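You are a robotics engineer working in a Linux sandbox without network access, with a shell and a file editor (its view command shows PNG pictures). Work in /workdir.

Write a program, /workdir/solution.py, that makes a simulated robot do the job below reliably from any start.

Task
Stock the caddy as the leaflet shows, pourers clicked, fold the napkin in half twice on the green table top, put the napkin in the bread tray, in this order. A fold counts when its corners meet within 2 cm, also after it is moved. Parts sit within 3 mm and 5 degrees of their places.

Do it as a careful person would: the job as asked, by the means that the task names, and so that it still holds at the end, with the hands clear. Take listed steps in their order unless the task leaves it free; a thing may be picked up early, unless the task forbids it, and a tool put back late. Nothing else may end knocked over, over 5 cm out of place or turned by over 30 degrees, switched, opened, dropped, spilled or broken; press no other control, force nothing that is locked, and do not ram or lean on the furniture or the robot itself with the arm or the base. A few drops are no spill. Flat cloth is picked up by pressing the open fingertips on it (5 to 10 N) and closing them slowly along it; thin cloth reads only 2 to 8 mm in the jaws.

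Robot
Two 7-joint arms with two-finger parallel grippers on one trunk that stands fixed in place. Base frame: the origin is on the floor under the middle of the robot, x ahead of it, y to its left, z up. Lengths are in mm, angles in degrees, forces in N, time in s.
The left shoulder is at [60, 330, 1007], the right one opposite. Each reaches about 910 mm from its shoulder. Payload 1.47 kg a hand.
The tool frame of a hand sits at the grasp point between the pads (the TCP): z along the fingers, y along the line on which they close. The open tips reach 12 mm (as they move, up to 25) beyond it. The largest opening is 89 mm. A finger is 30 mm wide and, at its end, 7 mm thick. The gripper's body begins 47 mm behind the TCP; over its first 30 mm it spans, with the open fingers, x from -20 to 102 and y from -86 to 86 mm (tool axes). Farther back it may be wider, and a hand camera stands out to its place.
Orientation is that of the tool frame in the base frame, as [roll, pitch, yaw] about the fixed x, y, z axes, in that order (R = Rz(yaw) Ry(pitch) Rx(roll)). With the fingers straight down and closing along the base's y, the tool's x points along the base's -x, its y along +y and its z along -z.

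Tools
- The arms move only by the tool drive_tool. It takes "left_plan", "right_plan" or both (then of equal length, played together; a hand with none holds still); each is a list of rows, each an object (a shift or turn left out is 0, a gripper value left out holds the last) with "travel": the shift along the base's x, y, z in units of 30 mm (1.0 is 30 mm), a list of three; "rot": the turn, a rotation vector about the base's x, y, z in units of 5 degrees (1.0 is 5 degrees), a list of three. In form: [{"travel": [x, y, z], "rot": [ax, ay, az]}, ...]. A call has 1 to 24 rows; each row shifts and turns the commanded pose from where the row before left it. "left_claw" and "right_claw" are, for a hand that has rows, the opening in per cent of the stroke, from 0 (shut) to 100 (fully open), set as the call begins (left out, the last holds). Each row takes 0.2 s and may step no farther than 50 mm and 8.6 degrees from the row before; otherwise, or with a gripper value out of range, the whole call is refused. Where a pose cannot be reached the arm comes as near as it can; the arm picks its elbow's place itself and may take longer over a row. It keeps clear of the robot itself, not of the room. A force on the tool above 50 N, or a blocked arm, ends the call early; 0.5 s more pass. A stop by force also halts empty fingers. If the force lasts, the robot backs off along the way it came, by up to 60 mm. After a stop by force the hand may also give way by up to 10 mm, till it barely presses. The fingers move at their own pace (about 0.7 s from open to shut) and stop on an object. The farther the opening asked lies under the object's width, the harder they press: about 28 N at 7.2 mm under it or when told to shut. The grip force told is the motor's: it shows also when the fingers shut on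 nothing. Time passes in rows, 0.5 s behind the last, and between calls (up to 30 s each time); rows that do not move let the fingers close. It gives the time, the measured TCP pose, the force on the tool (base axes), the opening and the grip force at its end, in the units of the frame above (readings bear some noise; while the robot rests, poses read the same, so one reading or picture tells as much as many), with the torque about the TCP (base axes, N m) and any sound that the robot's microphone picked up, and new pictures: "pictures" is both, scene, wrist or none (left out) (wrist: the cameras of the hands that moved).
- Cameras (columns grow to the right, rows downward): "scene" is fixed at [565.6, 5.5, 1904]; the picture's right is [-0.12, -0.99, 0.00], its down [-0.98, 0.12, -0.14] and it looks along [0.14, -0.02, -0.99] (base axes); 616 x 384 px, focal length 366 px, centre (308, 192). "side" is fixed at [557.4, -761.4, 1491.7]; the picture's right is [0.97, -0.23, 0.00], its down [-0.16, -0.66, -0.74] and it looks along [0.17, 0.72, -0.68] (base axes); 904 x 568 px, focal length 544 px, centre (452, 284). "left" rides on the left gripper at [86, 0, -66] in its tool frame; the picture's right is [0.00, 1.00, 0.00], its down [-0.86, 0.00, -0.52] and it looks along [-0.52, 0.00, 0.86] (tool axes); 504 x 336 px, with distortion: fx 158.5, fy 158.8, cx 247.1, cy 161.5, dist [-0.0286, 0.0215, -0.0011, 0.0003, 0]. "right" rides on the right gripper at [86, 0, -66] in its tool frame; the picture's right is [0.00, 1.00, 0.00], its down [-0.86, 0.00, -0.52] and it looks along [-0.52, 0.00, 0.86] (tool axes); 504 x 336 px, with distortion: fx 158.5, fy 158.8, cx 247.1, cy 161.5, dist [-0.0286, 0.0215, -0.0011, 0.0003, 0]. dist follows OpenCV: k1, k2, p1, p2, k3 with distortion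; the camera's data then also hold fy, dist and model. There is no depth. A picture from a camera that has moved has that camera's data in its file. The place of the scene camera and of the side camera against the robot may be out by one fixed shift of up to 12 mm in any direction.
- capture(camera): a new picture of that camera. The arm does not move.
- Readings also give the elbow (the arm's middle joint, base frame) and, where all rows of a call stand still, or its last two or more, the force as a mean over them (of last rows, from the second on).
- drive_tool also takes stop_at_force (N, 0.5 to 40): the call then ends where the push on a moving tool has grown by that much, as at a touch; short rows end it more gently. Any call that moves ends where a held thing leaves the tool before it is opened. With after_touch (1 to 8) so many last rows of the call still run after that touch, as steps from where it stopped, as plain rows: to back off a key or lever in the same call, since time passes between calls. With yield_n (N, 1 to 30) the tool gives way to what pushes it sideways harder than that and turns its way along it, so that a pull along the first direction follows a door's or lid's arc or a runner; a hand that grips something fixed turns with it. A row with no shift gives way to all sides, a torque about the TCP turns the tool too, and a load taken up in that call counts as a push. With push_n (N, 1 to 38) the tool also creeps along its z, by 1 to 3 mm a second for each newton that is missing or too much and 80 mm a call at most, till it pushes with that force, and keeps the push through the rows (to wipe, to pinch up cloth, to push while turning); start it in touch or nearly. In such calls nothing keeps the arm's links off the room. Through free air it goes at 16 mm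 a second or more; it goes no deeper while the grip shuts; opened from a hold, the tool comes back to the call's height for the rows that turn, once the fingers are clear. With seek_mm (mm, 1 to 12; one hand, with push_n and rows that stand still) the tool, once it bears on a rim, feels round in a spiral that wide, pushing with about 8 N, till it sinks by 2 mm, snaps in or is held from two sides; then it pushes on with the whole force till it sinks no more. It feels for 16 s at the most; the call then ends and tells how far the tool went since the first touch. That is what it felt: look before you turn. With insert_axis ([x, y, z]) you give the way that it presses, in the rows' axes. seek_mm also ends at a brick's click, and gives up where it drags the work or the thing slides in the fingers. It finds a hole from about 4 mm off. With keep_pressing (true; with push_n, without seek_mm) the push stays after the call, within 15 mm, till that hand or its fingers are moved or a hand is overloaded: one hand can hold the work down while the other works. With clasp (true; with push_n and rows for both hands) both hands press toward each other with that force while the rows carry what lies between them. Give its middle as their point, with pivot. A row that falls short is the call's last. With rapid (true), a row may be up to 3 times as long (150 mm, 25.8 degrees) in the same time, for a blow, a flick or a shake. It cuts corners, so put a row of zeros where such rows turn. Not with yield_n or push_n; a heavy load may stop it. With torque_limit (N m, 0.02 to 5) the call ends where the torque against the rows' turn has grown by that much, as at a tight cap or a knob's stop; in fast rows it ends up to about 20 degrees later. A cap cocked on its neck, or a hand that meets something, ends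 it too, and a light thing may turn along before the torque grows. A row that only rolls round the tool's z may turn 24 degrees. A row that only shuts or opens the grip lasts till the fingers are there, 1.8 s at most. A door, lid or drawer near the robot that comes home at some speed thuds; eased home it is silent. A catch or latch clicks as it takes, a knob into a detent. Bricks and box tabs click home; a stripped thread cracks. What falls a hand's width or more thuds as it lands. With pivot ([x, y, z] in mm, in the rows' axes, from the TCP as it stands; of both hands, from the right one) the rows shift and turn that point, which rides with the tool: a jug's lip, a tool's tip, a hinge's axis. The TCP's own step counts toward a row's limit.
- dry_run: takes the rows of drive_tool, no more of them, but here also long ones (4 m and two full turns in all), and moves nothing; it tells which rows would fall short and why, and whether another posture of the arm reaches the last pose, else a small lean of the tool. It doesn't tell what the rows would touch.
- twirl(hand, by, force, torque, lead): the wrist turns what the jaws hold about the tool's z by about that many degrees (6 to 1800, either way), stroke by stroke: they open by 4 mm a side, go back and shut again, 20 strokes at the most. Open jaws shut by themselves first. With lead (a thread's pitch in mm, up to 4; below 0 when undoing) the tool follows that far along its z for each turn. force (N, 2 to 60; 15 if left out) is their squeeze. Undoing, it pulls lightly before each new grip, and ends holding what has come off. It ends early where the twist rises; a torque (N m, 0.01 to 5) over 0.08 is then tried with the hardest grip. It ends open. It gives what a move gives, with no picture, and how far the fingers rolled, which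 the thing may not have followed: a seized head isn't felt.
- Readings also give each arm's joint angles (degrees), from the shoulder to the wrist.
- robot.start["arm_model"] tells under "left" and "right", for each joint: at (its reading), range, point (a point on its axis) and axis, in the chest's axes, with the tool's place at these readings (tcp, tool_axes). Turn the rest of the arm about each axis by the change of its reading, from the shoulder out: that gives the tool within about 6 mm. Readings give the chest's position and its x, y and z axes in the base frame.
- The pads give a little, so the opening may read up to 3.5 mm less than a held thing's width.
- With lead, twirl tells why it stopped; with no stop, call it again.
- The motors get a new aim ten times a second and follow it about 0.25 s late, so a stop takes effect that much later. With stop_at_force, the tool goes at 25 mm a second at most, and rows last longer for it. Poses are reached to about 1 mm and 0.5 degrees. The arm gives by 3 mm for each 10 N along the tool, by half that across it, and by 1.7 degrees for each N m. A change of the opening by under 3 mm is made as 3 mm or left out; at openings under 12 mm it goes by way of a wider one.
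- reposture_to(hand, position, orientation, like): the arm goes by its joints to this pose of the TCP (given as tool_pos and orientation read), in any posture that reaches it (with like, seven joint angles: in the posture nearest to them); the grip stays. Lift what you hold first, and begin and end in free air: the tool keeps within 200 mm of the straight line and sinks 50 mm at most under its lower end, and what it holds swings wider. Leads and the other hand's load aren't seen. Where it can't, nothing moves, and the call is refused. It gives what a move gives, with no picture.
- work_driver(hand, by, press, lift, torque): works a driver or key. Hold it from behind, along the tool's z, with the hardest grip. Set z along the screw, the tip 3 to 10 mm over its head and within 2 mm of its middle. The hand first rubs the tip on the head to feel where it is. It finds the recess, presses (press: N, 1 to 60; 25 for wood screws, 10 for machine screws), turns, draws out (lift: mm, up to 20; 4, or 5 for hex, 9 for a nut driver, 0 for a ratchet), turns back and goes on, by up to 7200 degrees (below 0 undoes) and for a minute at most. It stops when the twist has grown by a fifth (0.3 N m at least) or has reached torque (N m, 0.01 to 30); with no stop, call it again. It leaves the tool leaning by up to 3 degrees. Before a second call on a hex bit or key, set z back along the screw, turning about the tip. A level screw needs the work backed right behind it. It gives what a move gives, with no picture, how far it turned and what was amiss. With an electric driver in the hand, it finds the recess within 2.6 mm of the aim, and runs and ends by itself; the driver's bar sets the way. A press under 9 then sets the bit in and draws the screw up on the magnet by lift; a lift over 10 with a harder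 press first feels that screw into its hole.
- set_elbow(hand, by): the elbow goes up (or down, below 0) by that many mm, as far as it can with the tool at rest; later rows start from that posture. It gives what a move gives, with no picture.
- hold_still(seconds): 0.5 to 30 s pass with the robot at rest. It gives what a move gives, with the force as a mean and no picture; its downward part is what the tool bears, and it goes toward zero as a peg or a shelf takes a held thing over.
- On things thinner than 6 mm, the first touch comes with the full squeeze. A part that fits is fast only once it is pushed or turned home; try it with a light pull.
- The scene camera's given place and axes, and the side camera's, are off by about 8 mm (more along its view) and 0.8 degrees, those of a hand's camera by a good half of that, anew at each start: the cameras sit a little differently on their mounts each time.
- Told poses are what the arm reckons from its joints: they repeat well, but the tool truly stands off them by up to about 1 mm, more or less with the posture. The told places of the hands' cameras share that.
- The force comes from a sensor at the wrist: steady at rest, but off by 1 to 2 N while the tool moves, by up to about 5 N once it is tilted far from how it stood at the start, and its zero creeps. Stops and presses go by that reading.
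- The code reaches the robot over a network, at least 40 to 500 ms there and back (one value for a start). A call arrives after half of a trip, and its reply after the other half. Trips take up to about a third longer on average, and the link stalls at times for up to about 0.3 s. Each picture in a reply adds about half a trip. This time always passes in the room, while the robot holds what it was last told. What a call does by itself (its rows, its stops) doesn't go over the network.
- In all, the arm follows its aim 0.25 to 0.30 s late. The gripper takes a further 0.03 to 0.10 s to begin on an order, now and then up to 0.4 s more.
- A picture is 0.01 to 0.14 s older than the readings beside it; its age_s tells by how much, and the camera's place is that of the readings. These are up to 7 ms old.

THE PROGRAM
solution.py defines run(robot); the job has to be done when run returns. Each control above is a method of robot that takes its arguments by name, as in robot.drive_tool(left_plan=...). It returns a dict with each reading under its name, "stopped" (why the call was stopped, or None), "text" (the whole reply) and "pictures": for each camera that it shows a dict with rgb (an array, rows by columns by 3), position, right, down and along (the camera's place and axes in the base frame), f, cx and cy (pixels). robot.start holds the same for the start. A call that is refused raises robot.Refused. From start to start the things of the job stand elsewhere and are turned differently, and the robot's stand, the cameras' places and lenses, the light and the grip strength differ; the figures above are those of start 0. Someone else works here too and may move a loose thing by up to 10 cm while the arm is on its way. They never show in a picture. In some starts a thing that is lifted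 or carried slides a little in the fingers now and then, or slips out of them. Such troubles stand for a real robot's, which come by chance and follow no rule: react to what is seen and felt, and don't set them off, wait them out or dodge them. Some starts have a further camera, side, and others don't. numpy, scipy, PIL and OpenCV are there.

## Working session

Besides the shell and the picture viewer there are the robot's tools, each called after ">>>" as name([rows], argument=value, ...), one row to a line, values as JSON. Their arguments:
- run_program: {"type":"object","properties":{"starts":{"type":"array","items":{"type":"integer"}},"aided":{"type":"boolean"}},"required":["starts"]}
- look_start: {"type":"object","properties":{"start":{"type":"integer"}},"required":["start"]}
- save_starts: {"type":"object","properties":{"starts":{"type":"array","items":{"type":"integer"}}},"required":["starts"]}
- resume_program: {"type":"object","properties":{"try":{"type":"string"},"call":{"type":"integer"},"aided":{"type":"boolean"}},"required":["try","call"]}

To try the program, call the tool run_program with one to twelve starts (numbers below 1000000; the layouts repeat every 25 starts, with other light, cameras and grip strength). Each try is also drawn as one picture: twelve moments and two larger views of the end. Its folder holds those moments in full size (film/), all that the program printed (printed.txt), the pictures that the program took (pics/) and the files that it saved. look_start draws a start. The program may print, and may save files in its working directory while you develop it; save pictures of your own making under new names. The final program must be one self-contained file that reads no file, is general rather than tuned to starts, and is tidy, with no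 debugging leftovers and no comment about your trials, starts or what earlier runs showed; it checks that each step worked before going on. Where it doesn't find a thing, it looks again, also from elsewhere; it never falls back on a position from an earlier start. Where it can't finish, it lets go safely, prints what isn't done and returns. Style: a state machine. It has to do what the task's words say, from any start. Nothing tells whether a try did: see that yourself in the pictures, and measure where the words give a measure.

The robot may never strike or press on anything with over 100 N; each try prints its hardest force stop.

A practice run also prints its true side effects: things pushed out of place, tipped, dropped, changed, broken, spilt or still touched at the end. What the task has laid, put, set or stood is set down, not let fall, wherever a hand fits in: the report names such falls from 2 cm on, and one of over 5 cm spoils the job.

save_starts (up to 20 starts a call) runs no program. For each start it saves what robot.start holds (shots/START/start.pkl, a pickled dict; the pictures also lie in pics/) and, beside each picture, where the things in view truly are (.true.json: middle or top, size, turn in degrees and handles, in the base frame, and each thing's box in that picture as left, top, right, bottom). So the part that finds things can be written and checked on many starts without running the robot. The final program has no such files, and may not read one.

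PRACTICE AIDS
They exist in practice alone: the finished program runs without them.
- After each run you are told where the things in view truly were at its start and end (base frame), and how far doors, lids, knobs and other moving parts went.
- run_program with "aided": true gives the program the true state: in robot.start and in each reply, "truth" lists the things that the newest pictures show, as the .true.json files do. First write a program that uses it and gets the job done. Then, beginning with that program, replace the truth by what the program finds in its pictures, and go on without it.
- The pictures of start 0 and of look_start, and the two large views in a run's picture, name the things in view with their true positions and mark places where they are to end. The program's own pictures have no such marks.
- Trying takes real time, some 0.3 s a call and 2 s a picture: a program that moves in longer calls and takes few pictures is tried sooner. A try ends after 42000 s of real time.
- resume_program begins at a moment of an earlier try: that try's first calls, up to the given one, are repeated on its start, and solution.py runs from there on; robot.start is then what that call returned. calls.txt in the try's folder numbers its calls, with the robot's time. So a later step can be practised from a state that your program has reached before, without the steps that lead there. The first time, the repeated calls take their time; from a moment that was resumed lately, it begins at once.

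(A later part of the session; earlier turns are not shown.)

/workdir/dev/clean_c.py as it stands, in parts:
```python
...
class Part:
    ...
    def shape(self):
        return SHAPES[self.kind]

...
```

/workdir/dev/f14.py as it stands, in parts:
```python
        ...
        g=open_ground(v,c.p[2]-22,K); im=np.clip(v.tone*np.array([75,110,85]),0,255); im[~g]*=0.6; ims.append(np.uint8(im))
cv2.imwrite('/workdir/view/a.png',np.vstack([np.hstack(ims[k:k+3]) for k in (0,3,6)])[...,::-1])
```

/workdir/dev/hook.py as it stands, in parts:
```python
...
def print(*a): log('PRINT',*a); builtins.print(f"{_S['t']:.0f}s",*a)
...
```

```bash
cd /workdir && cat src/f_caddy.py
```

```text
# ---------------------------------------------------------------- the caddy's states

TABLE_GUESS = 740.0        # only starts the calibration, which measures the table's height
OVERVIEW = vec(680, -250, 1150)
SURVEY_SPOTS = (((690, -420), (540, -380), (540, -130), (690, -90)),
                ((760, -500), (560, -520), (600, -250), (560, 20), (760, 0)))
LOOK_HEIGHT = 320.0        # of the camera over the table; the hand then clears the stocked caddy
LIFT_OFF = 24.0
FAR_BLUR = 4.0             # how far off the caddy may seem in a picture that isn't taken from over it


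class Stocking:
    """The states that stock the caddy with the right hand. Each returns the next one."""

    hand = "right"

    def __init__(self, arms):
        self.arms = arms
        self.steps = list(LEAFLET)
        self.parts = []
        self.tries = Counter()
        self.views, self.unsure, self.trail = [], [], []
        self.caddy = self.part = self.plan = self.held = self.first_look = None

    @property
    def step(self):
        return self.steps[0]

    @property
    def table(self):
        return self.caddy.p[2] - CADDY_SIZE[2]

    def attempt(self, what, most):
        """Counts a try at something within the present step."""
        self.tries[what, len(self.steps)] += 1
        if self.tries[what, len(self.steps)] > most:
            raise Trouble(f"could not {what}")

    def others(self):
        return [part for part in self.parts if part is not self.part]

    def obstacles(self):
        return np.vstack([part.skin() for part in self.others()] + [caddy_skin(self.caddy)])

    def seat(self):
        """Where the present step's part is to stand."""
        mouth = self.caddy.apply(vec(WELLS[self.step.well][:2], 0))
        for part in self.parts:
            if part.seated and part.kind == self.step.onto:
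                mouth = vec((mouth[:2] + part.top[:2]) / 2, part.top[2])
        return standing(mouth - self.step.depth * UP, self.caddy.yaw)

    def look_from(self, spot, height=LOOK_HEIGHT, gap=STROKE):
        """Rises clear of everything and looks straight down on the spot."""
        here, there = self.arms.pose(self.hand), camera_at(vec(spot[:2], self.table + height))
        if here.p[2] < there.p[2] - 30:
            self.arms.move(self.hand, here.at_height(there.p[2]))
        return self.arms.look(self.hand, there, gap=gap)

    def unwind(self):
        if self.arms.wound_up(self.hand):
            self.arms.move(self.hand, self.arms.pose(self.hand).at_height(rest_pose(self.hand).p[2]))
            self.arms.reposture(self.hand)

    def follow_caddy(self, view, parts, blur=0.0):
        """Keeps the caddy's pose, and that of the parts in it, up to date. A shift within the blur is not heeded."""
        caddy = track_caddy(view, self.caddy, parts)
        if caddy is None or np.abs(caddy_skin(caddy) - caddy_skin(self.caddy)).max() < blur:
            return
        for part in self.parts:
            if part.seated:
                part.pose = caddy @ self.caddy.inverse() @ part.pose
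        self.caddy = caddy

    def unmoved(self, view):
        """False if the view shows bare table where a loose part should be. Two surveys settle such a doubt."""
        for part in self.parts:
            if (not part.seated and self.tries["doubt", part.kind] < 2 and view.inside(view.project(part.top), 30)
                    and (likeness(view, part, self.parts, "green") or 0) > 0.8):
                print(f"The {part.kind} is not where it was.")
                self.tries["doubt", part.kind] += 1
                return False
        return True

    def undone(self):
        return [f"the {step.kind} ({step.well})" for step in self.steps]

    def let_go(self):
        if self.first_look and self.part and abs(self.arms.gap(self.hand) - self.part.shape.width) < 4:
            self.put_back()

    def begin(self):
        for hand in SHOULDERS:
            self.arms.reposture(hand)
        return self.calibrate_right

    def calibrate_right(self):
        arms = self.arms
        self.attempt("find the caddy", 3)
        aside = (self.tries.total() - 1) * vec(-40, 110, 0)
        views = [arms.look(self.hand, camera_at(OVERVIEW + aside), gap=STROKE)]
        caddy = find_caddy(views[0], TABLE_GUESS + CADDY_SIZE[2], z_known=False)
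        if caddy is None:
            return self.calibrate_right
        for offset, heading, tilt in (((-10, 0), 0, 31), ((-40, 55), 50, 31), ((-95, 0), 0, 56), ((-40, -65), -50, 31)):
            views.append(arms.look(self.hand, camera_at(caddy.p + vec(offset, 265), heading, tilt)))
        mount, self.caddy, share = calibrate(views, caddy, (20, 20, 20, 5))
        if share < 0.7:
            return self.calibrate_right
        arms.mounts[self.hand] = mount
        return self.calibrate_left

    def calibrate_left(self):
        arms = self.arms
        self.attempt("calibrate the left camera", 2)
        arms.move(self.hand, rest_pose(self.hand).shifted(vec(0, -90, 0)))
        views = [arms.look("left", camera_at(self.caddy.p + vec(offset, 275), heading, tilt), gap=STROKE)
                 for offset, heading, tilt in (((-70, 175), 0, 35), ((-90, 145), -40, 40), ((-110, 95), -80, 35))]
        arms.move("left", rest_pose("left"))
        mount, _, share = calibrate(views, self.caddy, (0.3, 0.3, 0.01, 0.05))
        if share < 0.6:
            return self.calibrate_left
        arms.mounts["left"] = mount
        return self.find_parts

    def missing(self, parts):
        """Whether fewer loose parts of this step's kind are among them than are still needed."""
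        needed = sum(step.kind == self.step.kind for step in self.steps)
        return sum(part.kind == self.step.kind and not part.seated for part in parts) < needed

    def find_parts(self):
        """Finds the loose parts that are not known to stand where they did; if need be, from other places too."""
        self.attempt(f"find the {self.step.kind}", 6)
        seated = [part for part in self.parts if part.seated]
        for spots in SURVEY_SPOTS:
            self.unwind()
            self.views = views = [self.look_from(OVERVIEW, OVERVIEW[2] - self.table)]
            self.follow_caddy(views[0], seated, FAR_BLUR)
            views += [self.look_from(spot, LOOK_HEIGHT + 25) for spot in spots]
            kept = [part for part in self.others() if not part.seated and still_there(views, part, self.parts)]
            wanted = Counter(step.kind for step in self.steps) - Counter(part.kind for part in kept)
            find = find_any_way if self.parts else find_upright
            new = survey(views, self.caddy, wanted.elements(), seated + kept, find)
            if self.part and self.missing(kept + new) and not self.part.shape.plate:
                new += filter(None, [find_on_caddy(views, self.caddy, self.step.kind, seated + kept + new)])
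            if len(new) == wanted.total():
                break
        new = [part for part in new if np.linalg.norm(part.pose.p - self.seat().p) > 5]
        self.unsure = new if self.parts else []
        self.parts = seated + kept + new
        return self.examine

    def examine(self):
        """Looks closely at each part that has come to rest somewhere new, to tell how it stands or lies."""
        for part in self.unsure:
            self.parts.remove(part)
            views = [self.look_from(part.middle - back * towards(0)) for back in (0, 110)]
            self.parts += filter(None, [find_closely(views, self.caddy, part, self.parts)])
        return self.check if self.part and self.missing(self.parts) else self.choose

    def choose(self):
        """Picks the part for this step, makes sure that all is as known, and plans the transfer."""
        choices = [part for part in self.parts if part.kind == self.step.kind and not part.seated]
        if not choices:
            return self.find_parts
        for part in choices:
            if part.fallen:
                self.part = part
                return self.take_aside
        self.arms.clicked = False
        self.attempt(f"bring the {self.step.kind} to its place", 9)
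        self.unwind()
        view = self.look_from(choices[0].pose.p, gap=choices[0].shape.width + OPENING)
        self.follow_caddy(view, self.parts, FAR_BLUR)
        if not self.unmoved(view):
            return self.find_parts
        ways = []
        for self.part in choices:
            ways += [(plan, self.part) for plan in
                     plan_transfer(self.hand, self.part, self.seat(), self.step.depth, self.obstacles())]
        for self.plan, self.part in sorted(ways, key=lambda way: -way[0].worth):
            pick = grasp_frame(self.part.shape, self.plan.pick_heading, self.plan.tilt).shifted(self.part.pose.p)
            place = grasp_frame(self.part.shape, self.plan.place_heading, self.plan.tilt).shifted(self.seat().p)
            if self.plan.room > 1 and self.arms.can_reach(self.hand, pick, place.shifted(self.plan.way_out[-1]), place):
                return self.take
        self.tries["no room", len(self.steps)] += 1
        return self.find_parts if self.tries["no room", len(self.steps)] == 1 else self.take_aside

    def take(self):
        arms, part, shape = self.arms, self.part, self.part.shape

        def grasp():
            heading = part.pose.yaw if shape.plate else self.plan.pick_heading
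            return grasp_frame(shape, heading, self.plan.tilt).shifted(part.pose.p), heading

        hover = grasp()[0].shifted(max(shape.height - shape.grip_low + 10, 35) * UP)
        view = arms.look(self.hand, hover.at_height(arms.pose(self.hand).p[2]), hover)
        pose, share = fit_part([view], part, self.parts)
        if share < 0.45 or np.linalg.norm(pose.p - part.pose.p) > 5 or not self.unmoved(view):
            return self.find_parts
        part.pose = pose
        target, heading = grasp()
        stopped = arms.move(self.hand, target.at_height(hover.p[2]), target.shifted(5 * UP), step=20)
        if not stopped and arms.move(self.hand, target, step=5, stop_at_force=5):
            arms.shift(self.hand, 0.7 * UP)
        if arms.reached(self.hand, target):
            arms.stay(self.hand, gap=0)
        if abs(arms.gap(self.hand) - shape.width + 1) > 3:
            arms.stay(self.hand, gap=shape.width + OPENING)
            return self.find_parts
        self.first_look = arms.look(self.hand)
        self.held = self.first_look.tool.inverse() @ standing(part.pose.p, heading)
        self.held.p[1] = 0.0
        self.trail = []
        return self.lift

    def slid(self, view):
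        """Whether the part no longer shows in the jaws as it did. Each step heeds that twice at the most."""
        self.part.pose = view.tool @ self.held
        if (self.tries["slid", len(self.steps)] > 1
                or grip_likeness(self.first_look, view, self.part.shape, self.held) > 0.4):
            return False
        print(f"The {self.step.kind} has slid in the jaws.")
        self.tries["slid", len(self.steps)] += 1
        return True

    def lift(self):
        self.arms.shift(self.hand, LIFT_OFF * UP, step=8)
        view = self.arms.look(self.hand)
        return self.put_back if not self.holding() or self.slid(view) else self.carry

    def put_back(self):
        """Sets the part down where it stood, for a new grip; it may hang lower in the jaws than it did."""
        arms, taken = self.arms, self.first_look.tool
        if self.holding() and self.trail:
            way = [arms.pose(self.hand), *self.trail[::-1], taken.shifted(5 * UP)]
            arms.move(self.hand, *[pose.shifted(30 * UP) for pose in way], step=25)
        if not self.holding():
            return self.lost
        arms.move(self.hand, taken.shifted(-6 * UP), step=4, stop_at_force=3)
        arms.stay(self.hand, gap=self.part.shape.width + OPENING)
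        self.part.pose = taken @ self.held
        return self.choose

    def holding(self):
        return self.arms.gap(self.hand) > self.part.shape.width - 4

    def seated_tool(self):
        """The tool's pose at which the held part stands on its seat."""
        seat = self.seat()
        return standing(seat.p, seat.yaw if self.part.shape.plate else self.plan.place_heading) @ self.held.inverse()

    def carry(self):
        arms = self.arms
        start, end = arms.pose(self.hand), self.seated_tool().shifted(self.plan.way_out[1])
        z = carry_height(start, end, self.part.shape, self.held, self.obstacles())
        self.trail = [start.at_height(z), end.at_height(z), end]
        arms.move(self.hand, *self.trail, step=25)
        return self.aim if self.holding() and arms.reached(self.hand, end, 6) else self.put_back

    def aim(self):
        """Looks at the caddy and at the part in the jaws, and brings the part just over its seat."""
        arms = self.arms
        view = arms.look(self.hand, self.seated_tool().shifted(self.plan.way_out[1]))
        self.part.pose = view.tool @ self.held
        # A pourer's black cap shows too little between the fingers, so it goes by feel alone.
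        if not self.holding() or (not self.step.clicks and self.slid(view)):
            return self.put_back
        self.follow_caddy(view, self.parts)
        above = self.seated_tool().shifted(self.plan.way_out[0])
        if arms.move(self.hand, above, step=5, stop_at_force=5):
            return self.put_back
        arms.settle(self.hand, above)
        return self.insert if self.holding() and arms.reached(self.hand, above) else self.put_back

    def insert(self):
        """Lowers the part by feel. Where it bears on a rim, the hand feels round for the opening."""
        arms, goal, depth = self.arms, self.seated_tool(), self.step.depth

        def short():
            return arms.pose(self.hand).p[2] - goal.p[2]

        for force in (6, 13):
            if short() > 1.5 and not arms.clicked:
                arms.shift(self.hand, -(short() + 8 + force * GIVE) * UP, step=4, stop_at_force=force)
        if short() > depth - 4 and self.holding():
            arms.stay(self.hand, push_n=10, seek_mm=5, insert_axis=[0, 0, -1])
        arms.ease(self.hand)
        if not self.holding():
            return self.lost
        if short() > depth - 4:
            self.tries["rim", len(self.steps)] += 1
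            arms.move(self.hand, arms.pose(self.hand).shifted(self.plan.way_out[0]), step=10)
            return self.aim if self.tries["rim", len(self.steps)] % 2 else self.put_back
        arms.stay(self.hand, gap=self.part.shape.width + RELEASE)
        self.part.pose = self.seat()
        self.held = arms.pose(self.hand).inverse() @ standing(self.part.pose.p, (arms.pose(self.hand) @ self.held).yaw)
        return self.click if self.step.clicks and not arms.clicked else self.withdraw

    def click(self):
        """Presses the pourer home with the fingertips on its cap, on both sides of the spout."""
        arms = self.arms
        self.attempt("click the pourer", 4)
        R = facing(self.plan.place_heading, self.plan.tilt)
        cap = self.part.pose.p + (self.part.shape.pieces[0][-1][1] + 2) * UP
        on_cap = Pose(cap - R @ vec(-PAD_WIDTH / 2, 0, tip_reach(13)), R)
        arms.move(self.hand, arms.pose(self.hand).at_height(on_cap.p[2] + 6), on_cap.shifted(6 * UP), step=15)
        if not arms.reached(self.hand, on_cap.shifted(6 * UP)):
            return self.withdraw
        arms.stay(self.hand, gap=13)
        arms.move(self.hand, on_cap.shifted(-10 * UP), step=3, stop_at_force=4)
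        for force in (18, 28, 38):
            if not arms.clicked:
                arms.stay(self.hand, rows=3, push_n=force, insert_axis=arms.downwards(self.hand).tolist())
        if not arms.clicked:
            arms.shift(self.hand, 6 * GIVE * arms.downwards(self.hand), step=2)
        arms.ease(self.hand, rise=6)
        arms.stay(self.hand, gap=self.part.shape.width + RELEASE)
        return self.withdraw

    def withdraw(self):
        here, base = self.arms.pose(self.hand), self.seated_tool()
        way = [Pose(vec(here.p[:2], base.p[2]) + shift, here.R) for shift in self.plan.way_out]
        self.arms.move(self.hand, *[pose for pose in way if pose.p[2] > here.p[2]], step=25)
        return self.check

    def check(self):
        """Looks from above and from the front whether the part stands in its place."""
        part, seat = self.part, self.seat()
        height = max(LOOK_HEIGHT - 20, seat.p[2] + part.shape.height - self.table + 190)
        views = [self.look_from(seat.p - back * towards(seat.yaw), height) for back in (0, 110)]
        part.pose = seat
        self.follow_caddy(views[0], self.parts)
        part.pose = self.seat()
        pose, share = fit_part(views, part, self.parts)
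        raised = fit_part(views, Part(part.kind, part.pose.shifted(12 * UP)), self.others())[1]
        colour = max(likeness(view, part, self.parts) or 0 for view in views)
        least = 0.6 if part.shape.plate and self.tries["lost", part.kind] else 0.45
        if share < max(least, raised - 0.15) or colour < 0.3 or np.linalg.norm(pose.p - part.pose.p) > 5:
            print(f"The {part.kind} is not in its place.")
            return self.find_parts
        part.pose = standing((pose.p + part.pose.p) / 2, seat.yaw)
        if self.step.clicks and not self.arms.clicked:
            part.pose = pose
            above = grasp_frame(part.shape, self.plan.place_heading, self.plan.tilt).shifted(part.pose.p)
            self.arms.move(self.hand, *[above.shifted(shift) for shift in self.plan.way_out[:0:-1]],
                           above.shifted(30 * UP), gap=part.shape.width + RELEASE)
            return self.click
        self.parts = self.others() + [part]
        part.seated, self.part = True, None
        self.steps.pop(0)
        return self.choose if self.steps else None

    def lost(self):
        print(f"The {self.part.kind} has left the jaws.")
        self.tries["lost", self.part.kind] += 1
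        self.arms.stay(self.hand, gap=self.part.shape.width + OPENING)
        return self.find_parts

    def ways_aside(self, part):
        """The ways within reach to move that part to a bare spot or, failing those, one of its loose neighbours."""
        spots = bare_spots(self.views, self.table, self.parts, SHOULDERS[self.hand])
        loose = [other for other in self.parts if not other.seated]
        for self.part in sorted(loose, key=lambda other: math.dist(other.middle, part.middle))[:3]:
            for grip, *trail in itertools.islice(plan_moves_aside(self.hand, self.part, spots, self.obstacles()), 16):
                above = grip.at_height(max(self.arms.pose(self.hand).p[2], trail[0].p[2]))
                if self.arms.can_reach(self.hand, above, grip, *trail):
                    yield above, grip, *trail

    def take_aside(self):
        """Grips a fallen or hemmed-in part, for the move that brings it nearer to standing free."""
        self.attempt(f"get the {self.step.kind} to stand free", 7)
        self.unwind()
        way = next(self.ways_aside(self.part), None)
        if way is None:
            raise Trouble(f"could not find room to take the {self.step.kind}")
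        above, grip, *self.trail = way
        arms, part, width = self.arms, self.part, self.part.shape.width
        print(f"The {part.kind} has to be {'stood up' if part.fallen else 'moved aside'}.")
        self.held = grip.inverse() @ part.pose
        view = arms.look(self.hand, above, grip.shifted(60 * UP), gap=width + OPENING)
        pose, share = fit_part([view], part, self.parts)
        if share < 0.25 or (likeness(view, part, self.parts, "green") or 0) > 0.8:
            return self.find_parts
        grip = pose @ self.held.inverse()
        stopped = arms.move(self.hand, grip.shifted(60 * UP), grip.shifted(25 * UP), step=20)
        if stopped or arms.move(self.hand, grip, step=5, stop_at_force=4):
            arms.ease(self.hand, rise=3)
        if arms.reached(self.hand, grip, 9):
            arms.stay(self.hand, gap=0)
        if abs(arms.gap(self.hand) - width) > 4:
            arms.stay(self.hand, gap=width + OPENING)
            return self.find_parts
        return self.set_aside

    def set_aside(self):
        """Swings the part over to a bare spot and sets it down by feel."""
        arms, (up, over, end) = self.arms, self.trail
        arms.move(self.hand, arms.pose(self.hand).at_height(up.p[2]), over, end.shifted(12 * UP), step=20, turn=6)
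        if not self.holding():
            return self.lost
        arms.move(self.hand, arms.pose(self.hand).at_height(end.p[2] - 5), step=4, stop_at_force=3)
        arms.ease(self.hand)
        arms.stay(self.hand, gap=self.part.shape.width + OPENING)
        self.part.pose = end @ self.held
        self.unsure = [self.part]
        return self.examine
```

```bash
cd /workdir && cat src/h_napkin.py
```

```text
# ---------------------------------------------------------------- the napkin's states

SIDES = {"left": 1, "right": -1}
INSET = 17.0               # of the fingers' middle from the cloth's side
SCOOP_TILT = 42.0
FOUR_LAYERS = 2.85         # the least that they read in the jaws
BUNCHED = 7.5              # a greater reading tells of a crumple between the pads
# For no, one and two folds: how far the cloth is to hang over the table's edge, and for each hand
# how far it leans outwards and the posture from which it takes the cloth.
OVERHANGS = (18.0, 22.0, 23.0)
OUTWARDS, INWARDS = [5, 5, 8, 152, 150, 25, -52], [107, 38, -57, 151, 20, -17, 133]
HOLDS = ({"left": (18, OUTWARDS), "right": (0, INWARDS)},
         {"left": (27, OUTWARDS), "right": (18, [62, 30, -12, 145, 24, -37, 113])},
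         {"left": (0, INWARDS)})
# For each fold, the fingertips' way to the far edge as x, z and tilt, in three stretches.
ARCS = ((((-155, 140, 5), (-95, 102, 0), (-61, 68, 0)), ((-40, 42, 0),), ((-20, 18, 0),)),
        (((-150, 145, 5), (-100, 125, 0), (-65, 83, 0)), ((-45, 47, 0),), ((-22, 28, 0),)))
LAGS = ((5, 3, 0), (0, 0, 0))      # of the left hand, in each of those stretches
CARRY_INSET = 42.0         # of the hand that carries the folded napkin, from its own corners
ROLL_OUT = vec(21, 11)     # the hand's last move on the tray's floor, which rolls out a drooping corner


class Folding:
    """The states that fold the napkin and lay it in the tray. Each returns the next one.

    The cloth is slid a little over the table's near edge and taken there by its faces.
    """

    def __init__(self, arms, stocking):
        self.arms, self.stocking = arms, stocking
        self.folds = 0
        self.tries = Counter()
        self.edge = self.tray = self.cloth = self.side = self.lane = self.holds = self.far = self.stroke = None

    @property
    def table(self):
        return self.edge.p[2]

    @property
    def hands(self):
        return list(HOLDS[self.folds])

    @property
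    def overhang(self):
        """After two failed grips the cloth is put out less far, where it droops less, and then farther."""
        return OVERHANGS[self.folds] + (0, 0, -4, 3, 0)[self.tries["take the napkin", self.folds]]

    @property
    def span(self):
        return np.linalg.norm(self.holds["left"] - self.holds["right"])

    def attempt(self, what, most):
        self.tries[what, self.folds] += 1
        if self.tries[what, self.folds] > most:
            raise Trouble(f"could not {what}")

    def tips_at(self, hand, place, tilt=0.0, lean=None, frame=None):
        """The tool's pose with its shut tips at that place, from the table's edge, and its camera outwards."""
        lean = HOLDS[self.folds][hand][0] if lean is None else lean
        R = spin("y", -tilt) @ spin("x", -SIDES[hand] * lean) @ facing(90 * SIDES[hand], 0)
        return (frame or self.edge) @ Pose(place - R[:, 2] * tip_reach(0), R)

    def look_down(self, place, height):
        """The left camera's view from over the place, with the right hand out of the way."""
        arms, there = self.arms, camera_at(vec(place[:2], self.stocking.table + height))
        for hand in SIDES:
            if arms.pose(hand).p[2] < self.stocking.table + 200:
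                arms.move(hand, arms.pose(hand).at_height(self.stocking.table + 220))
        if np.linalg.norm(arms.pose("right").p - rest_pose("right").p) > 20:
            arms.move("right", arms.pose("right").at_height(1020), rest_pose("right"))
        if arms.wound_up("left") or np.linalg.norm(turn_between(arms.pose("left").R, there.R)) > 45:
            arms.reposture("left", Pose(vec(520, 220, 1020), there.R))
        return arms.look("left", there, gap=STROKE)

    def look_at_tray(self):
        spots = [self.tray.p[:2] - (100, 0)] if self.tray else []
        for spot in spots + [(600, 450), (650, 300), (650, 600)]:
            self.tray = find_tray(self.look_down(spot, 340), self.table)
            if self.tray:
                return
        raise Trouble("could not find the bread tray")

    def undone(self):
        return ["the first fold", "the second fold", "laying the napkin in the tray"][self.folds:]

    def begin(self):
        self.attempt("find the table's edge", 3)
        aside = (self.tries.total() - 1) * vec(15, -60)
        self.edge = find_table_edge(self.look_down((550, 100) + aside, 380), self.stocking.table)
        if self.edge is None:
            return self.begin
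        self.look_at_tray()
        tray = self.tray.apply(np.column_stack([CORNERS, np.zeros(4)]) * TRAY_SIZE / 2)
        caddy = self.edge.local(caddy_skin(self.stocking.caddy))[:, 1].max()
        self.lane = min(caddy + 222, (caddy + self.edge.local(tray)[:, 1].min()) / 2)
        return self.measure

    def measure(self):
        """Takes the napkin's outline anew, and checks that it is folded as it should be by now."""
        self.attempt("find the napkin as it should lie", 3)
        aside = (self.tries["find the napkin as it should lie", self.folds] - 1) * vec(40, -50, 0)
        view = self.look_down(self.edge.apply(vec(60, self.lane, 0) + aside), (380, 330, 280)[self.folds])
        cloth = find_cloth(view, self.edge, self.table + 1 + 2 * self.folds, self.edge.yaw + (0, 90, 0)[self.folds])
        if cloth is None:
            return self.measure
        self.side = self.side or cloth.size.mean()
        if np.abs(cloth.size - self.side * vec(((1, 1), (1, 0.48), (0.48, 0.48))[self.folds])).max() > 25:
            return self.measure
        self.cloth = cloth
        return self.slide if self.folds == 0 else self.turn

    def ends(self):
        """The left and the right corner of the side that is to be taken, in the cloth's axes."""
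        return self.cloth.corners[[1, 3] if self.folds == 2 else [0, 1]]

    def grips(self):
        """Where each hand is to take the cloth, in the cloth's axes."""
        left, right = self.ends()
        if self.folds == 2:
            return {"left": right + CARRY_INSET * unit(left - right)}
        inset = INSET * unit(right - left)
        return {"left": left + inset, "right": right - inset}

    def goal(self):
        """The cloth's pose at which it hangs evenly over the table's edge."""
        left, right = self.ends()
        pose = standing(np.zeros(3), 90 - bearing(left - right))
        height = self.cloth.pose.p[2] - self.table
        return self.edge @ pose.shifted(vec(-self.overhang - pose.apply(left)[0], self.lane, height))

    def shove(self, starts, force):
        """Presses the fingertips on the cloth, and moves it to its goal."""
        arms, cloth, goal = self.arms, self.cloth, self.goal()
        press = {"push_n": force, "insert_axis": [0, 0, -1]}
        arms.move_both({hand: [pose.shifted(30 * UP), pose.shifted(3 * UP)] for hand, pose in starts.items()}, step=25)
        for _ in range(4):
            if min(arms.force(hand)[2] for hand in starts) < force / 2:
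                arms.stay(*starts, rows=2, **press)
        turn = wrap(goal.yaw - cloth.pose.yaw)
        stages = [standing(cloth.pose.p + share * (goal.p - cloth.pose.p), cloth.pose.yaw + share * turn)
                  for share in np.linspace(0, 1, 2 + int(abs(turn) / 7.5))[1:]]
        arms.move_both({hand: [stage @ cloth.pose.inverse() @ arms.pose(hand) for stage in stages] for hand in starts},
                       step=15, **press)
        arms.move_both({hand: [arms.pose(hand).shifted(40 * UP)] for hand in starts}, step=20)
        cloth.pose = goal
        return self.follow

    def slide(self):
        """Draws the open napkin to the table's edge by its near corners."""
        self.attempt("slide the napkin to the table's edge", 8)
        starts = {}
        for hand, grip in self.grips().items():
            place = self.edge.local(self.cloth.pose.apply(grip + (32, -SIDES[hand] * 12, 0)))
            starts[hand] = self.tips_at(hand, np.maximum(place, (12, -np.inf, 0)), lean=0)
        self.arms.move_both({hand: [pose.shifted(200 * UP)] for hand, pose in starts.items()}, gap=0)
        return self.shove(starts, 5)

    def turn(self):
        """Turns the folded napkin and brings it to the table's edge, with the open left hand on its middle."""
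        self.attempt("turn the napkin", 8)
        turn = wrap(self.goal().yaw - self.cloth.pose.yaw)
        heading = self.cloth.pose.yaw + wrap(-turn / 2 - self.cloth.pose.yaw, 45 if self.folds == 2 else 90)
        if self.folds == 1 and abs(turn) > 45:
            heading = self.cloth.pose.yaw - 90
        start = Pose(self.cloth.pose.p + tip_reach(STROKE) * UP, facing(heading, 0))
        self.arms.move("left", start.shifted(120 * UP), gap=STROKE)
        return self.shove({"left": start}, 7)

    def follow(self):
        """Looks where the napkin has come to lie."""
        view = self.look_down(self.edge.apply(vec(40, self.lane, 0)), (350, 330, 250)[self.folds])
        pose = follow_cloth(view, self.edge, self.cloth)
        if pose is None:
            return self.measure
        self.cloth.pose, goal = pose, self.goal()
        grips = list(self.grips().values())
        misses = np.abs(self.edge.local(pose.apply(grips)) - self.edge.local(goal.apply(grips)))
        if misses[:, 0].max() > 3.5 or misses[:, 1].max() > 15 or abs(wrap(pose.yaw - goal.yaw)) > 8:
            return self.slide if self.folds == 0 else self.turn
        if self.folds == 2:
            self.look_at_tray()
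        return self.take

    def reach_each(self, *legs, **options):
        """Moves the holding hands; a leg is a function of the hand that gives the place of its tips and its tilt."""
        return self.arms.move_both({hand: [self.tips_at(hand, *leg(hand)) for leg in legs] for hand in self.hands},
                                   **options)

    def over_edge(self, x, z, tilt=SCOOP_TILT):
        return lambda hand: (vec(x, self.holds[hand][1], z), tilt)

    def bite(self, gap=0.0, x=0.0, z=0.0):
        """The leg that brings the lower finger to the table's edge when the jaws stand at that gap, or that far off."""
        def leg(hand):
            back = 2.5 + PAD_WIDTH / 2 * math.sin(math.radians(HOLDS[self.folds][hand][0]))
            across = gap / 2 * spin("y", -SCOOP_TILT)[:, 0]
            return vec(x - 0.7 * back - 1, self.holds[hand][1], z + 0.7 * back) + across, SCOOP_TILT
        return leg

    def take(self):
        """Shuts the jaws on the overhanging cloth, the lower finger passing close by the table's edge.

        The lowest of four layers may droop, so there that finger comes up from below, and the jaws shut in steps.
        """
        arms, opening = self.arms, (45, 50, 60)[self.folds]
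        self.attempt("take the napkin", 4)
        self.holds = {hand: self.edge.local(self.cloth.pose.apply(grip)) for hand, grip in self.grips().items()}
        for hand in self.hands:
            arms.reposture(hand, self.tips_at(hand, *self.over_edge(-30, 130)(hand)), HOLDS[self.folds][hand][1])
        legs = [self.over_edge(-32, 40), self.over_edge(-32, -3), self.bite()]
        if self.folds == 2:
            self.reach_each(*legs[:2], self.bite(opening, -5, -28), step=25, gap=opening)
            self.reach_each(self.bite(opening, -2, -2), step=8)
            for gap in (40, 20):
                self.reach_each(self.bite(gap), step=8)
                arms.stay("left", gap=gap)
            self.reach_each(self.bite(), step=8)
        else:
            self.reach_each(*legs, step=25, gap=opening)
        arms.stay(*self.hands, gap=0)
        for hand in self.bunched() * 2:
            if hand in self.bunched():
                arms.stay(hand, gap=32)
                arms.stay(hand, gap=0)
        tries = self.tries["take the napkin", self.folds]
        taken = self.holding() and (not self.bunched() or tries > 3)
        if taken and self.folds == 2:
            self.reach_each(self.over_edge(-6, 25), step=12)
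            taken = arms.gap("left") > FOUR_LAYERS or tries > 2
            if not taken:
                self.reach_each(self.over_edge(-6, 8), step=12)
        if not taken:
            arms.stay(*self.hands, gap=45)
            self.reach_each(self.over_edge(-35, 0), self.over_edge(-35, 100), step=25)
            return self.follow
        return self.raise_flap if self.folds < 2 else self.carry

    def holding(self):
        return min(self.arms.gap(hand) for hand in self.hands) > 0.15

    def bunched(self):
        return [hand for hand in self.hands if self.arms.gap(hand) > BUNCHED]

    def sight_corners(self, reach):
        """Each hand's camera looks where the far corner on its side lies."""
        for hand in self.hands:
            view = self.arms.look(hand)
            found = find_corner(view, self.edge @ Pose(self.far[hand]), (1, SIDES[hand]), reach)
            if found is not None:
                self.far[hand] = self.edge.local(found)

    def raise_flap(self):
        """Lifts the near edge, and draws the napkin nearer, so that both hands can reach its far edge."""
        self.reach_each(self.over_edge(-5, 30), self.over_edge(-52, 92, 28), self.over_edge(25, 140, 12), step=22)
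        self.far = {hand: vec(self.side - 109, self.edge.local(self.cloth.pose.apply(corner))[1], 1 + self.folds)
                    for hand, corner in zip(SIDES, self.cloth.corners[2:])}
        return self.lay_flap if self.holding() else self.lost

    def flap_frame(self):
        """On the far edge, midway between where the two hands are to lay it.

        The wide first flap goes only half way aside to meet a skew edge, lest it buckle.
        At the second fold the napkin's own corners come first.
        """
        left, right = self.far["left"], self.far["right"]
        across = unit(left - right)
        if self.folds:
            middle = right + across * (INSET + self.span / 2)
        else:
            middle = (left + right) / 2 + across * (sum(self.holds.values()) - left - right)[1] / 4
        return self.edge @ standing(vec(middle[:2], 0), bearing(across) - 90)

    def swing(self, legs, step, lag=0):
        """Moves both hands, with the cloth slack between them; a leg gives x and z at the far edge, and the tilt."""
        frame, lean = self.flap_frame(), None if self.folds else 0
        offsets = {"left": vec(-lag, self.span / 2 - 1, 0), "right": vec(0, 1 - self.span / 2, 0)}
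        self.arms.move_both({hand: [self.tips_at(hand, vec(x, 0, z) + offset, tilt, lean, frame) for x, z, tilt in legs]
                             for hand, offset in offsets.items()}, step=step)

    def lay_flap(self):
        """Lays the flap over; the lower layer may creep meanwhile, so it is sighted again before each stretch."""
        for legs, lag, reach in zip(ARCS[self.folds], LAGS[self.folds], (35, 20, 14)):
            self.sight_corners(reach)
            self.swing(legs, 18, lag)
            if not self.holding():
                return self.lost
        self.arms.stay(*self.hands, gap=16)
        x, z, _ = legs[-1]
        self.swing([(x + 40, z, 9), (x + 40, 60, 9), (x - 120, 220, 0)], 25)
        self.folds += 1
        return self.measure

    def lost(self):
        print("The napkin has left the jaws.")
        self.let_go()
        return self.measure

    def let_go(self):
        self.arms.stay(*SIDES, gap=30)

    def carry(self):
        """Lifts the folded napkin by one side, and lays it into the tray, its free side first."""
        arms, grip = self.arms, self.edge.R.T @ self.goal().R @ self.grips()["left"]
        half, aside = -grip[0], grip[1]
        depth = -self.holds["left"][0] - 3
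        length = 2 * half - depth + max(abs(aside) - 20, 0) / 2
        frame = standing(self.tray.p, wrap(self.tray.yaw + 15, 90) - 15)
        self.reach_each(self.over_edge(-3, 45), self.over_edge(45, 140, 35), self.over_edge(100, length + 60, 28),
                        step=22)

        def at(x, y, z):
            return self.tips_at("left", vec(x, y, z), 28, frame=frame)

        first, last = vec(half + 16, -20), vec(depth - half + 13, aside + 5)
        arms.move("left", at(*first, length + 55), step=25)
        arms.stay("left", rows=2)
        if not self.holding():
            return self.lost
        way = [at(*(first + share * (last - ROLL_OUT - first)), height * length)
               for share, height in ((0, 1.04), (0.34, 0.9), (0.66, 0.66), (0.87, 0.34))]
        arms.move("left", *way, at(*(last - ROLL_OUT), 12), step=15)
        arms.move("left", at(*last, 12), step=8)
        arms.stay("left", gap=20)
        arms.shift("left", -45 * arms.pose("left").R[:, 2], step=15)
        self.stroke = [at(*(last + (x, 16 - CARRY_INSET)), z) for x, z in ((30, 60), (30, 12), (-22, 12), (-22, 150))]
        return self.smooth

    def smooth(self):
        """Strokes over the corners with the shut fingertips, as they may have stayed standing up."""
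        self.arms.move("left", *self.stroke, step=15, gap=0)
        return self.check

    def check(self):
        view = self.look_down(self.tray.p - vec(90, 0, 0), 300)
        cloth = find_cloth(view, self.edge, self.tray.p[2] + 4, self.tray.yaw)
        if cloth is None or np.abs(self.tray.local(cloth.pose.apply(cloth.outline))[:, :2]).max() > TRAY_SIZE / 2:
            raise Trouble("the napkin does not lie in the tray")
        return None
```

```bash
cd /workdir && python3 - <<'EOF'
import glob,cv2,numpy as np
tiles=[]
for s in range(162,174):
    f=sorted(glob.glob(f'runs/031_start{s}/pics/*left*.png'))[-1]
    im=cv2.imread(f)[20:300,90:420]
    cv2.putText(im,str(s),(5,22),0,0.7,(0,255,255),2)
    tiles.append(im)
cv2.imwrite('view/end31.png',np.vstack([np.hstack(tiles[i:i+4]) for i in (0,4,8)]))
# seats: oil, stand, vinegar, salt, pot, pepper, cover, number, pourer(oil), pourer(vinegar)
nom=np.array([[838,-165],[838,-225],[838,-285],[777,-165],[777,-225],[777,-285],[777,-225],[838,-225],[838,-165],[838,-285]],float)
T={162:[[838,-166],[837,-226],[838,-286],[777,-166],[778,-226],[777,-286],[779,-226],[837,-226],[838,-166],[838,-286]],
163:[[839,-165],[837,-224],[839,-284],[777,-164],[778,-224],[777,-284],[777,-223],[837,-224],[839,-165],[839,-284]],
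164:[[838,-166],[838,-225],[838,-284],[778,-164],[777,-225],[777,-285],[777,-225],[839,-225],[838,-166],[838,-284]],
165:[[837,-163],[837,-224],[838,-285],[776,-163],[776,-223],[776,-284],[776,-223],[837,-223],[837,-163],[838,-285]],
166:[[838,-166],[837,-226],[839,-284],[776,-166],[776,-226],[776,-285],[776,-226],[837,-226],[838,-166],[839,-284]],
167:[[839,-165],[838,-225],[838,-286],[778,-165],[778,-225],[777,-285],[778,-225],[839,-225],[839,-165],[838,-286]],
168:[[839,-164],[838,-224],[839,-285],[778,-164],[777,-224],[777,-284],[777,-224],[838,-224],[839,-164],[839,-285]],
169:[[839,-166],[838,-226],[837,-285],[776,-166],[778,-226],[777,-286],[778,-226],[838,-227],[839,-166],[837,-285]],
170:[[839,-164],[839,-226],[837,-286],[777,-166],[779,-225],[777,-286],[779,-225],[839,-226],[839,-164],[837,-286]],
171:[[839,-166],[838,-226],[839,-285],[777,-166],[777,-226],[778,-285],[777,-225],[838,-226],[839,-166],[839,-285]],
172:[[839,-164],[838,-225],[839,-284],[778,-165],[778,-224],[778,-285],[779,-225],[838,-225],[839,-164],[839,-284]],
173:[[838,-164],[838,-225],[839,-284],[778,-165],[778,-224],[776,-284],[778,-224],[838,-225],[838,-164],[839,-284]]}
for s,t in T.items(): print(s,'worst seat offset %.1f mm'%np.linalg.norm(np.array(t)-nom,axis=1).max())
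EOF
grep -nE 'open\(|np\.load|pickle|imread|imwrite|truth|import os|TODO|start [0-9]|run 0' solution.py; echo "grep done"; cmp solution.py runs/031_start173/solution.py && echo "solution.py is the file that ran"
```

```text
162 worst seat offset 2.2 mm
163 worst seat offset 2.0 mm
164 worst seat offset 1.4 mm
165 worst seat offset 2.2 mm
166 worst seat offset 1.4 mm
167 worst seat offset 1.0 mm
168 worst seat offset 1.4 mm
169 worst seat offset 2.0 mm
170 worst seat offset 2.0 mm
171 worst seat offset 1.4 mm
172 worst seat offset 2.0 mm
173 worst seat offset 1.4 mm
grep done
solution.py is the file that ran
```

View /workdir/view/end31.png

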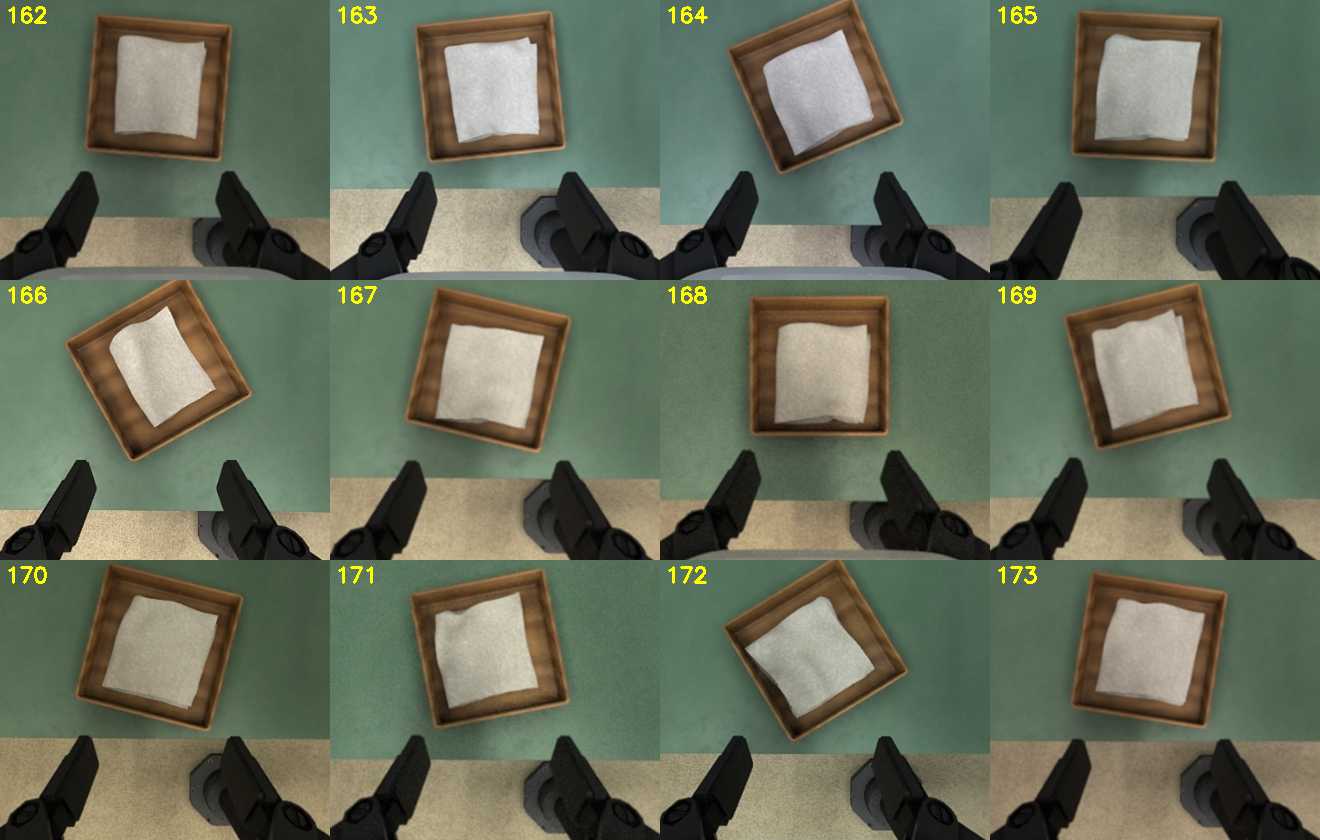

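```bash
cd /workdir && ls runs/031_start166/pics/*.png | tail -8 && tail -32 runs/031_start166/calls.txt | tr '\n' ';' && python3 - <<'EOF'
import glob,cv2,numpy as np
fs=sorted(glob.glob('runs/031_start166/pics/*left*.png'))
t=[]
for f in (fs[-4],fs[-3],fs[-1]):
    im=cv2.imread(f)[10:240,130:370]
    im=cv2.resize(im,None,fx=2.2,fy=2.2,interpolation=cv2.INTER_CUBIC)
    cv2.putText(im,f.split('/')[-1],(5,22),0,0.6,(0,255,255),2)
    t.append(im)
top=np.hstack(t)
b=[cv2.imread(f) for f in sorted(glob.glob('runs/031_start166/film/*.png'))[-2:]]
b=np.hstack([cv2.resize(x,(top.shape[1]//2,int(x.shape[0]*top.shape[1]/2/x.shape[1]))) for x in b])
cv2.imwrite('view/a.png',np.vstack([top[:,:b.shape[1]],b]))
EOF
```

```text
runs/031_start166/pics/439_left.png
runs/031_start166/pics/441_right.png
runs/031_start166/pics/444_left.png
runs/031_start166/pics/446_right.png
runs/031_start166/pics/453_left.png
runs/031_start166/pics/464_left.png
runs/031_start166/pics/467_left.png
runs/031_start166/pics/490_left.png
412 547.3 s drive_tool;413 548.5 s drive_tool;414 549.9 s drive_tool;415 552.5 s reposture_to;416 554.4 s drive_tool;417 554.5 s capture;418 555.8 s drive_tool;419 558.8 s drive_tool;420 558.9 s capture;421 562.9 s reposture_to;422 565.2 s drive_tool;423 566.6 s drive_tool;424 567.5 s drive_tool;425 568.5 s drive_tool;426 569.5 s drive_tool;427 570.6 s drive_tool;428 571.6 s drive_tool;429 572.7 s drive_tool;430 573.7 s drive_tool;431 576.9 s drive_tool;432 582.2 s drive_tool;433 583.2 s drive_tool;434 588.4 s drive_tool;435 589.7 s drive_tool;436 590.7 s drive_tool;437 591.9 s drive_tool;438 597.0 s drive_tool;439 598.0 s drive_tool;440 600.0 s reposture_to;441 602.4 s drive_tool;442 602.5 s capture;443 603.7 s drive_tool;
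```

View /workdir/view/a.png

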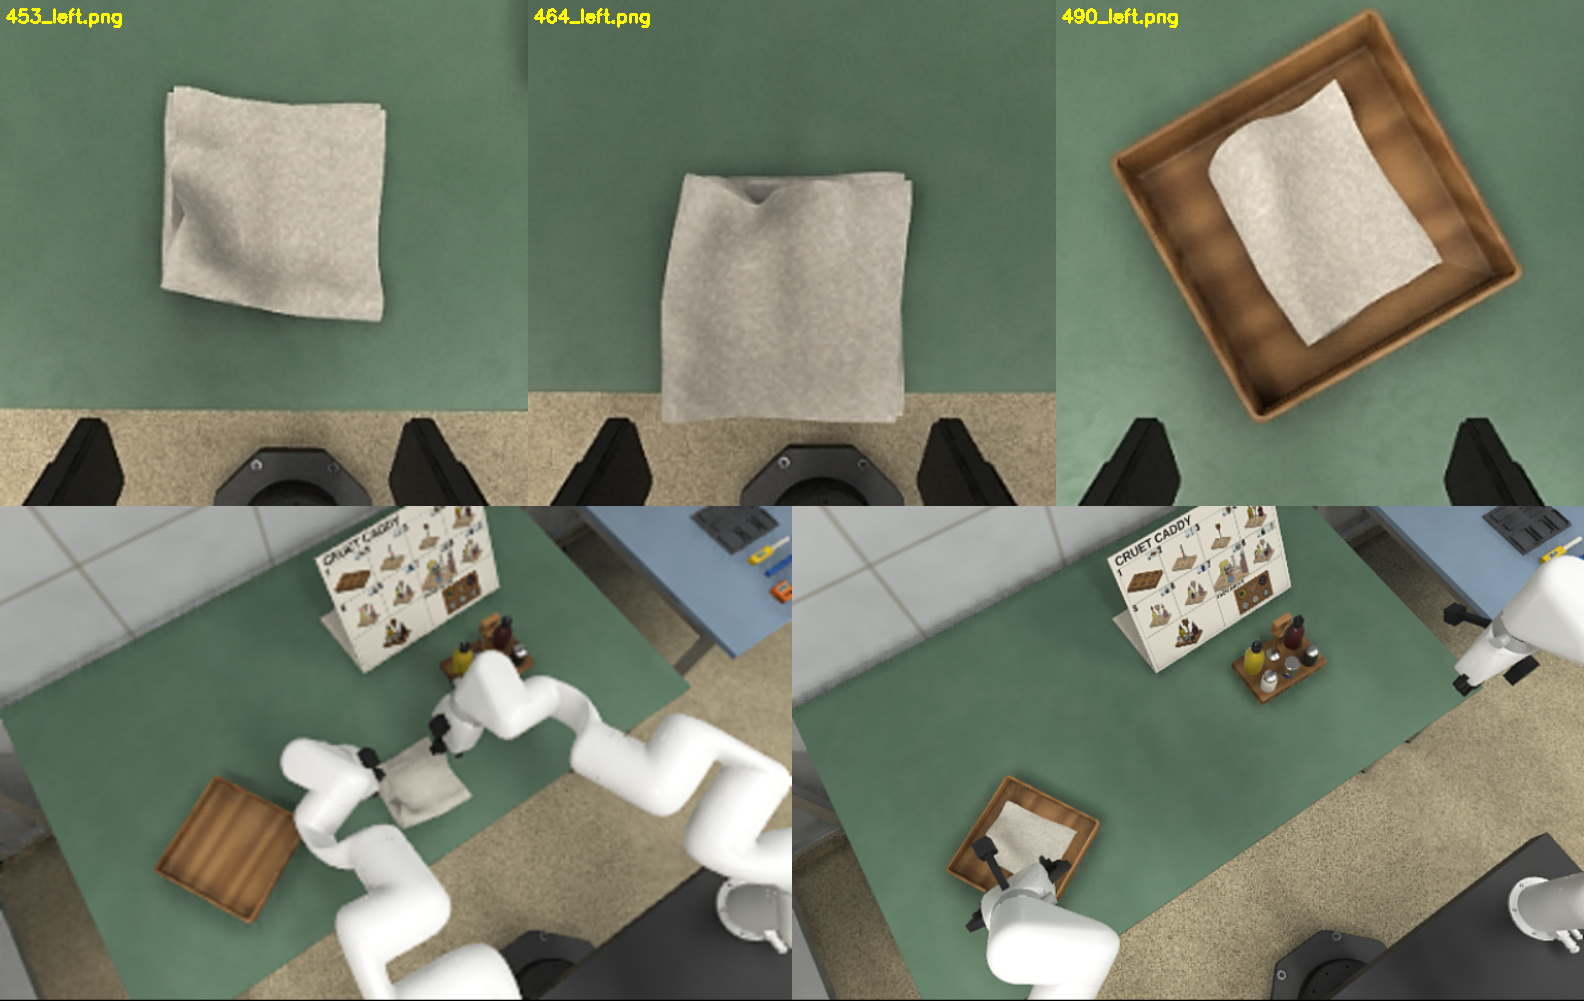

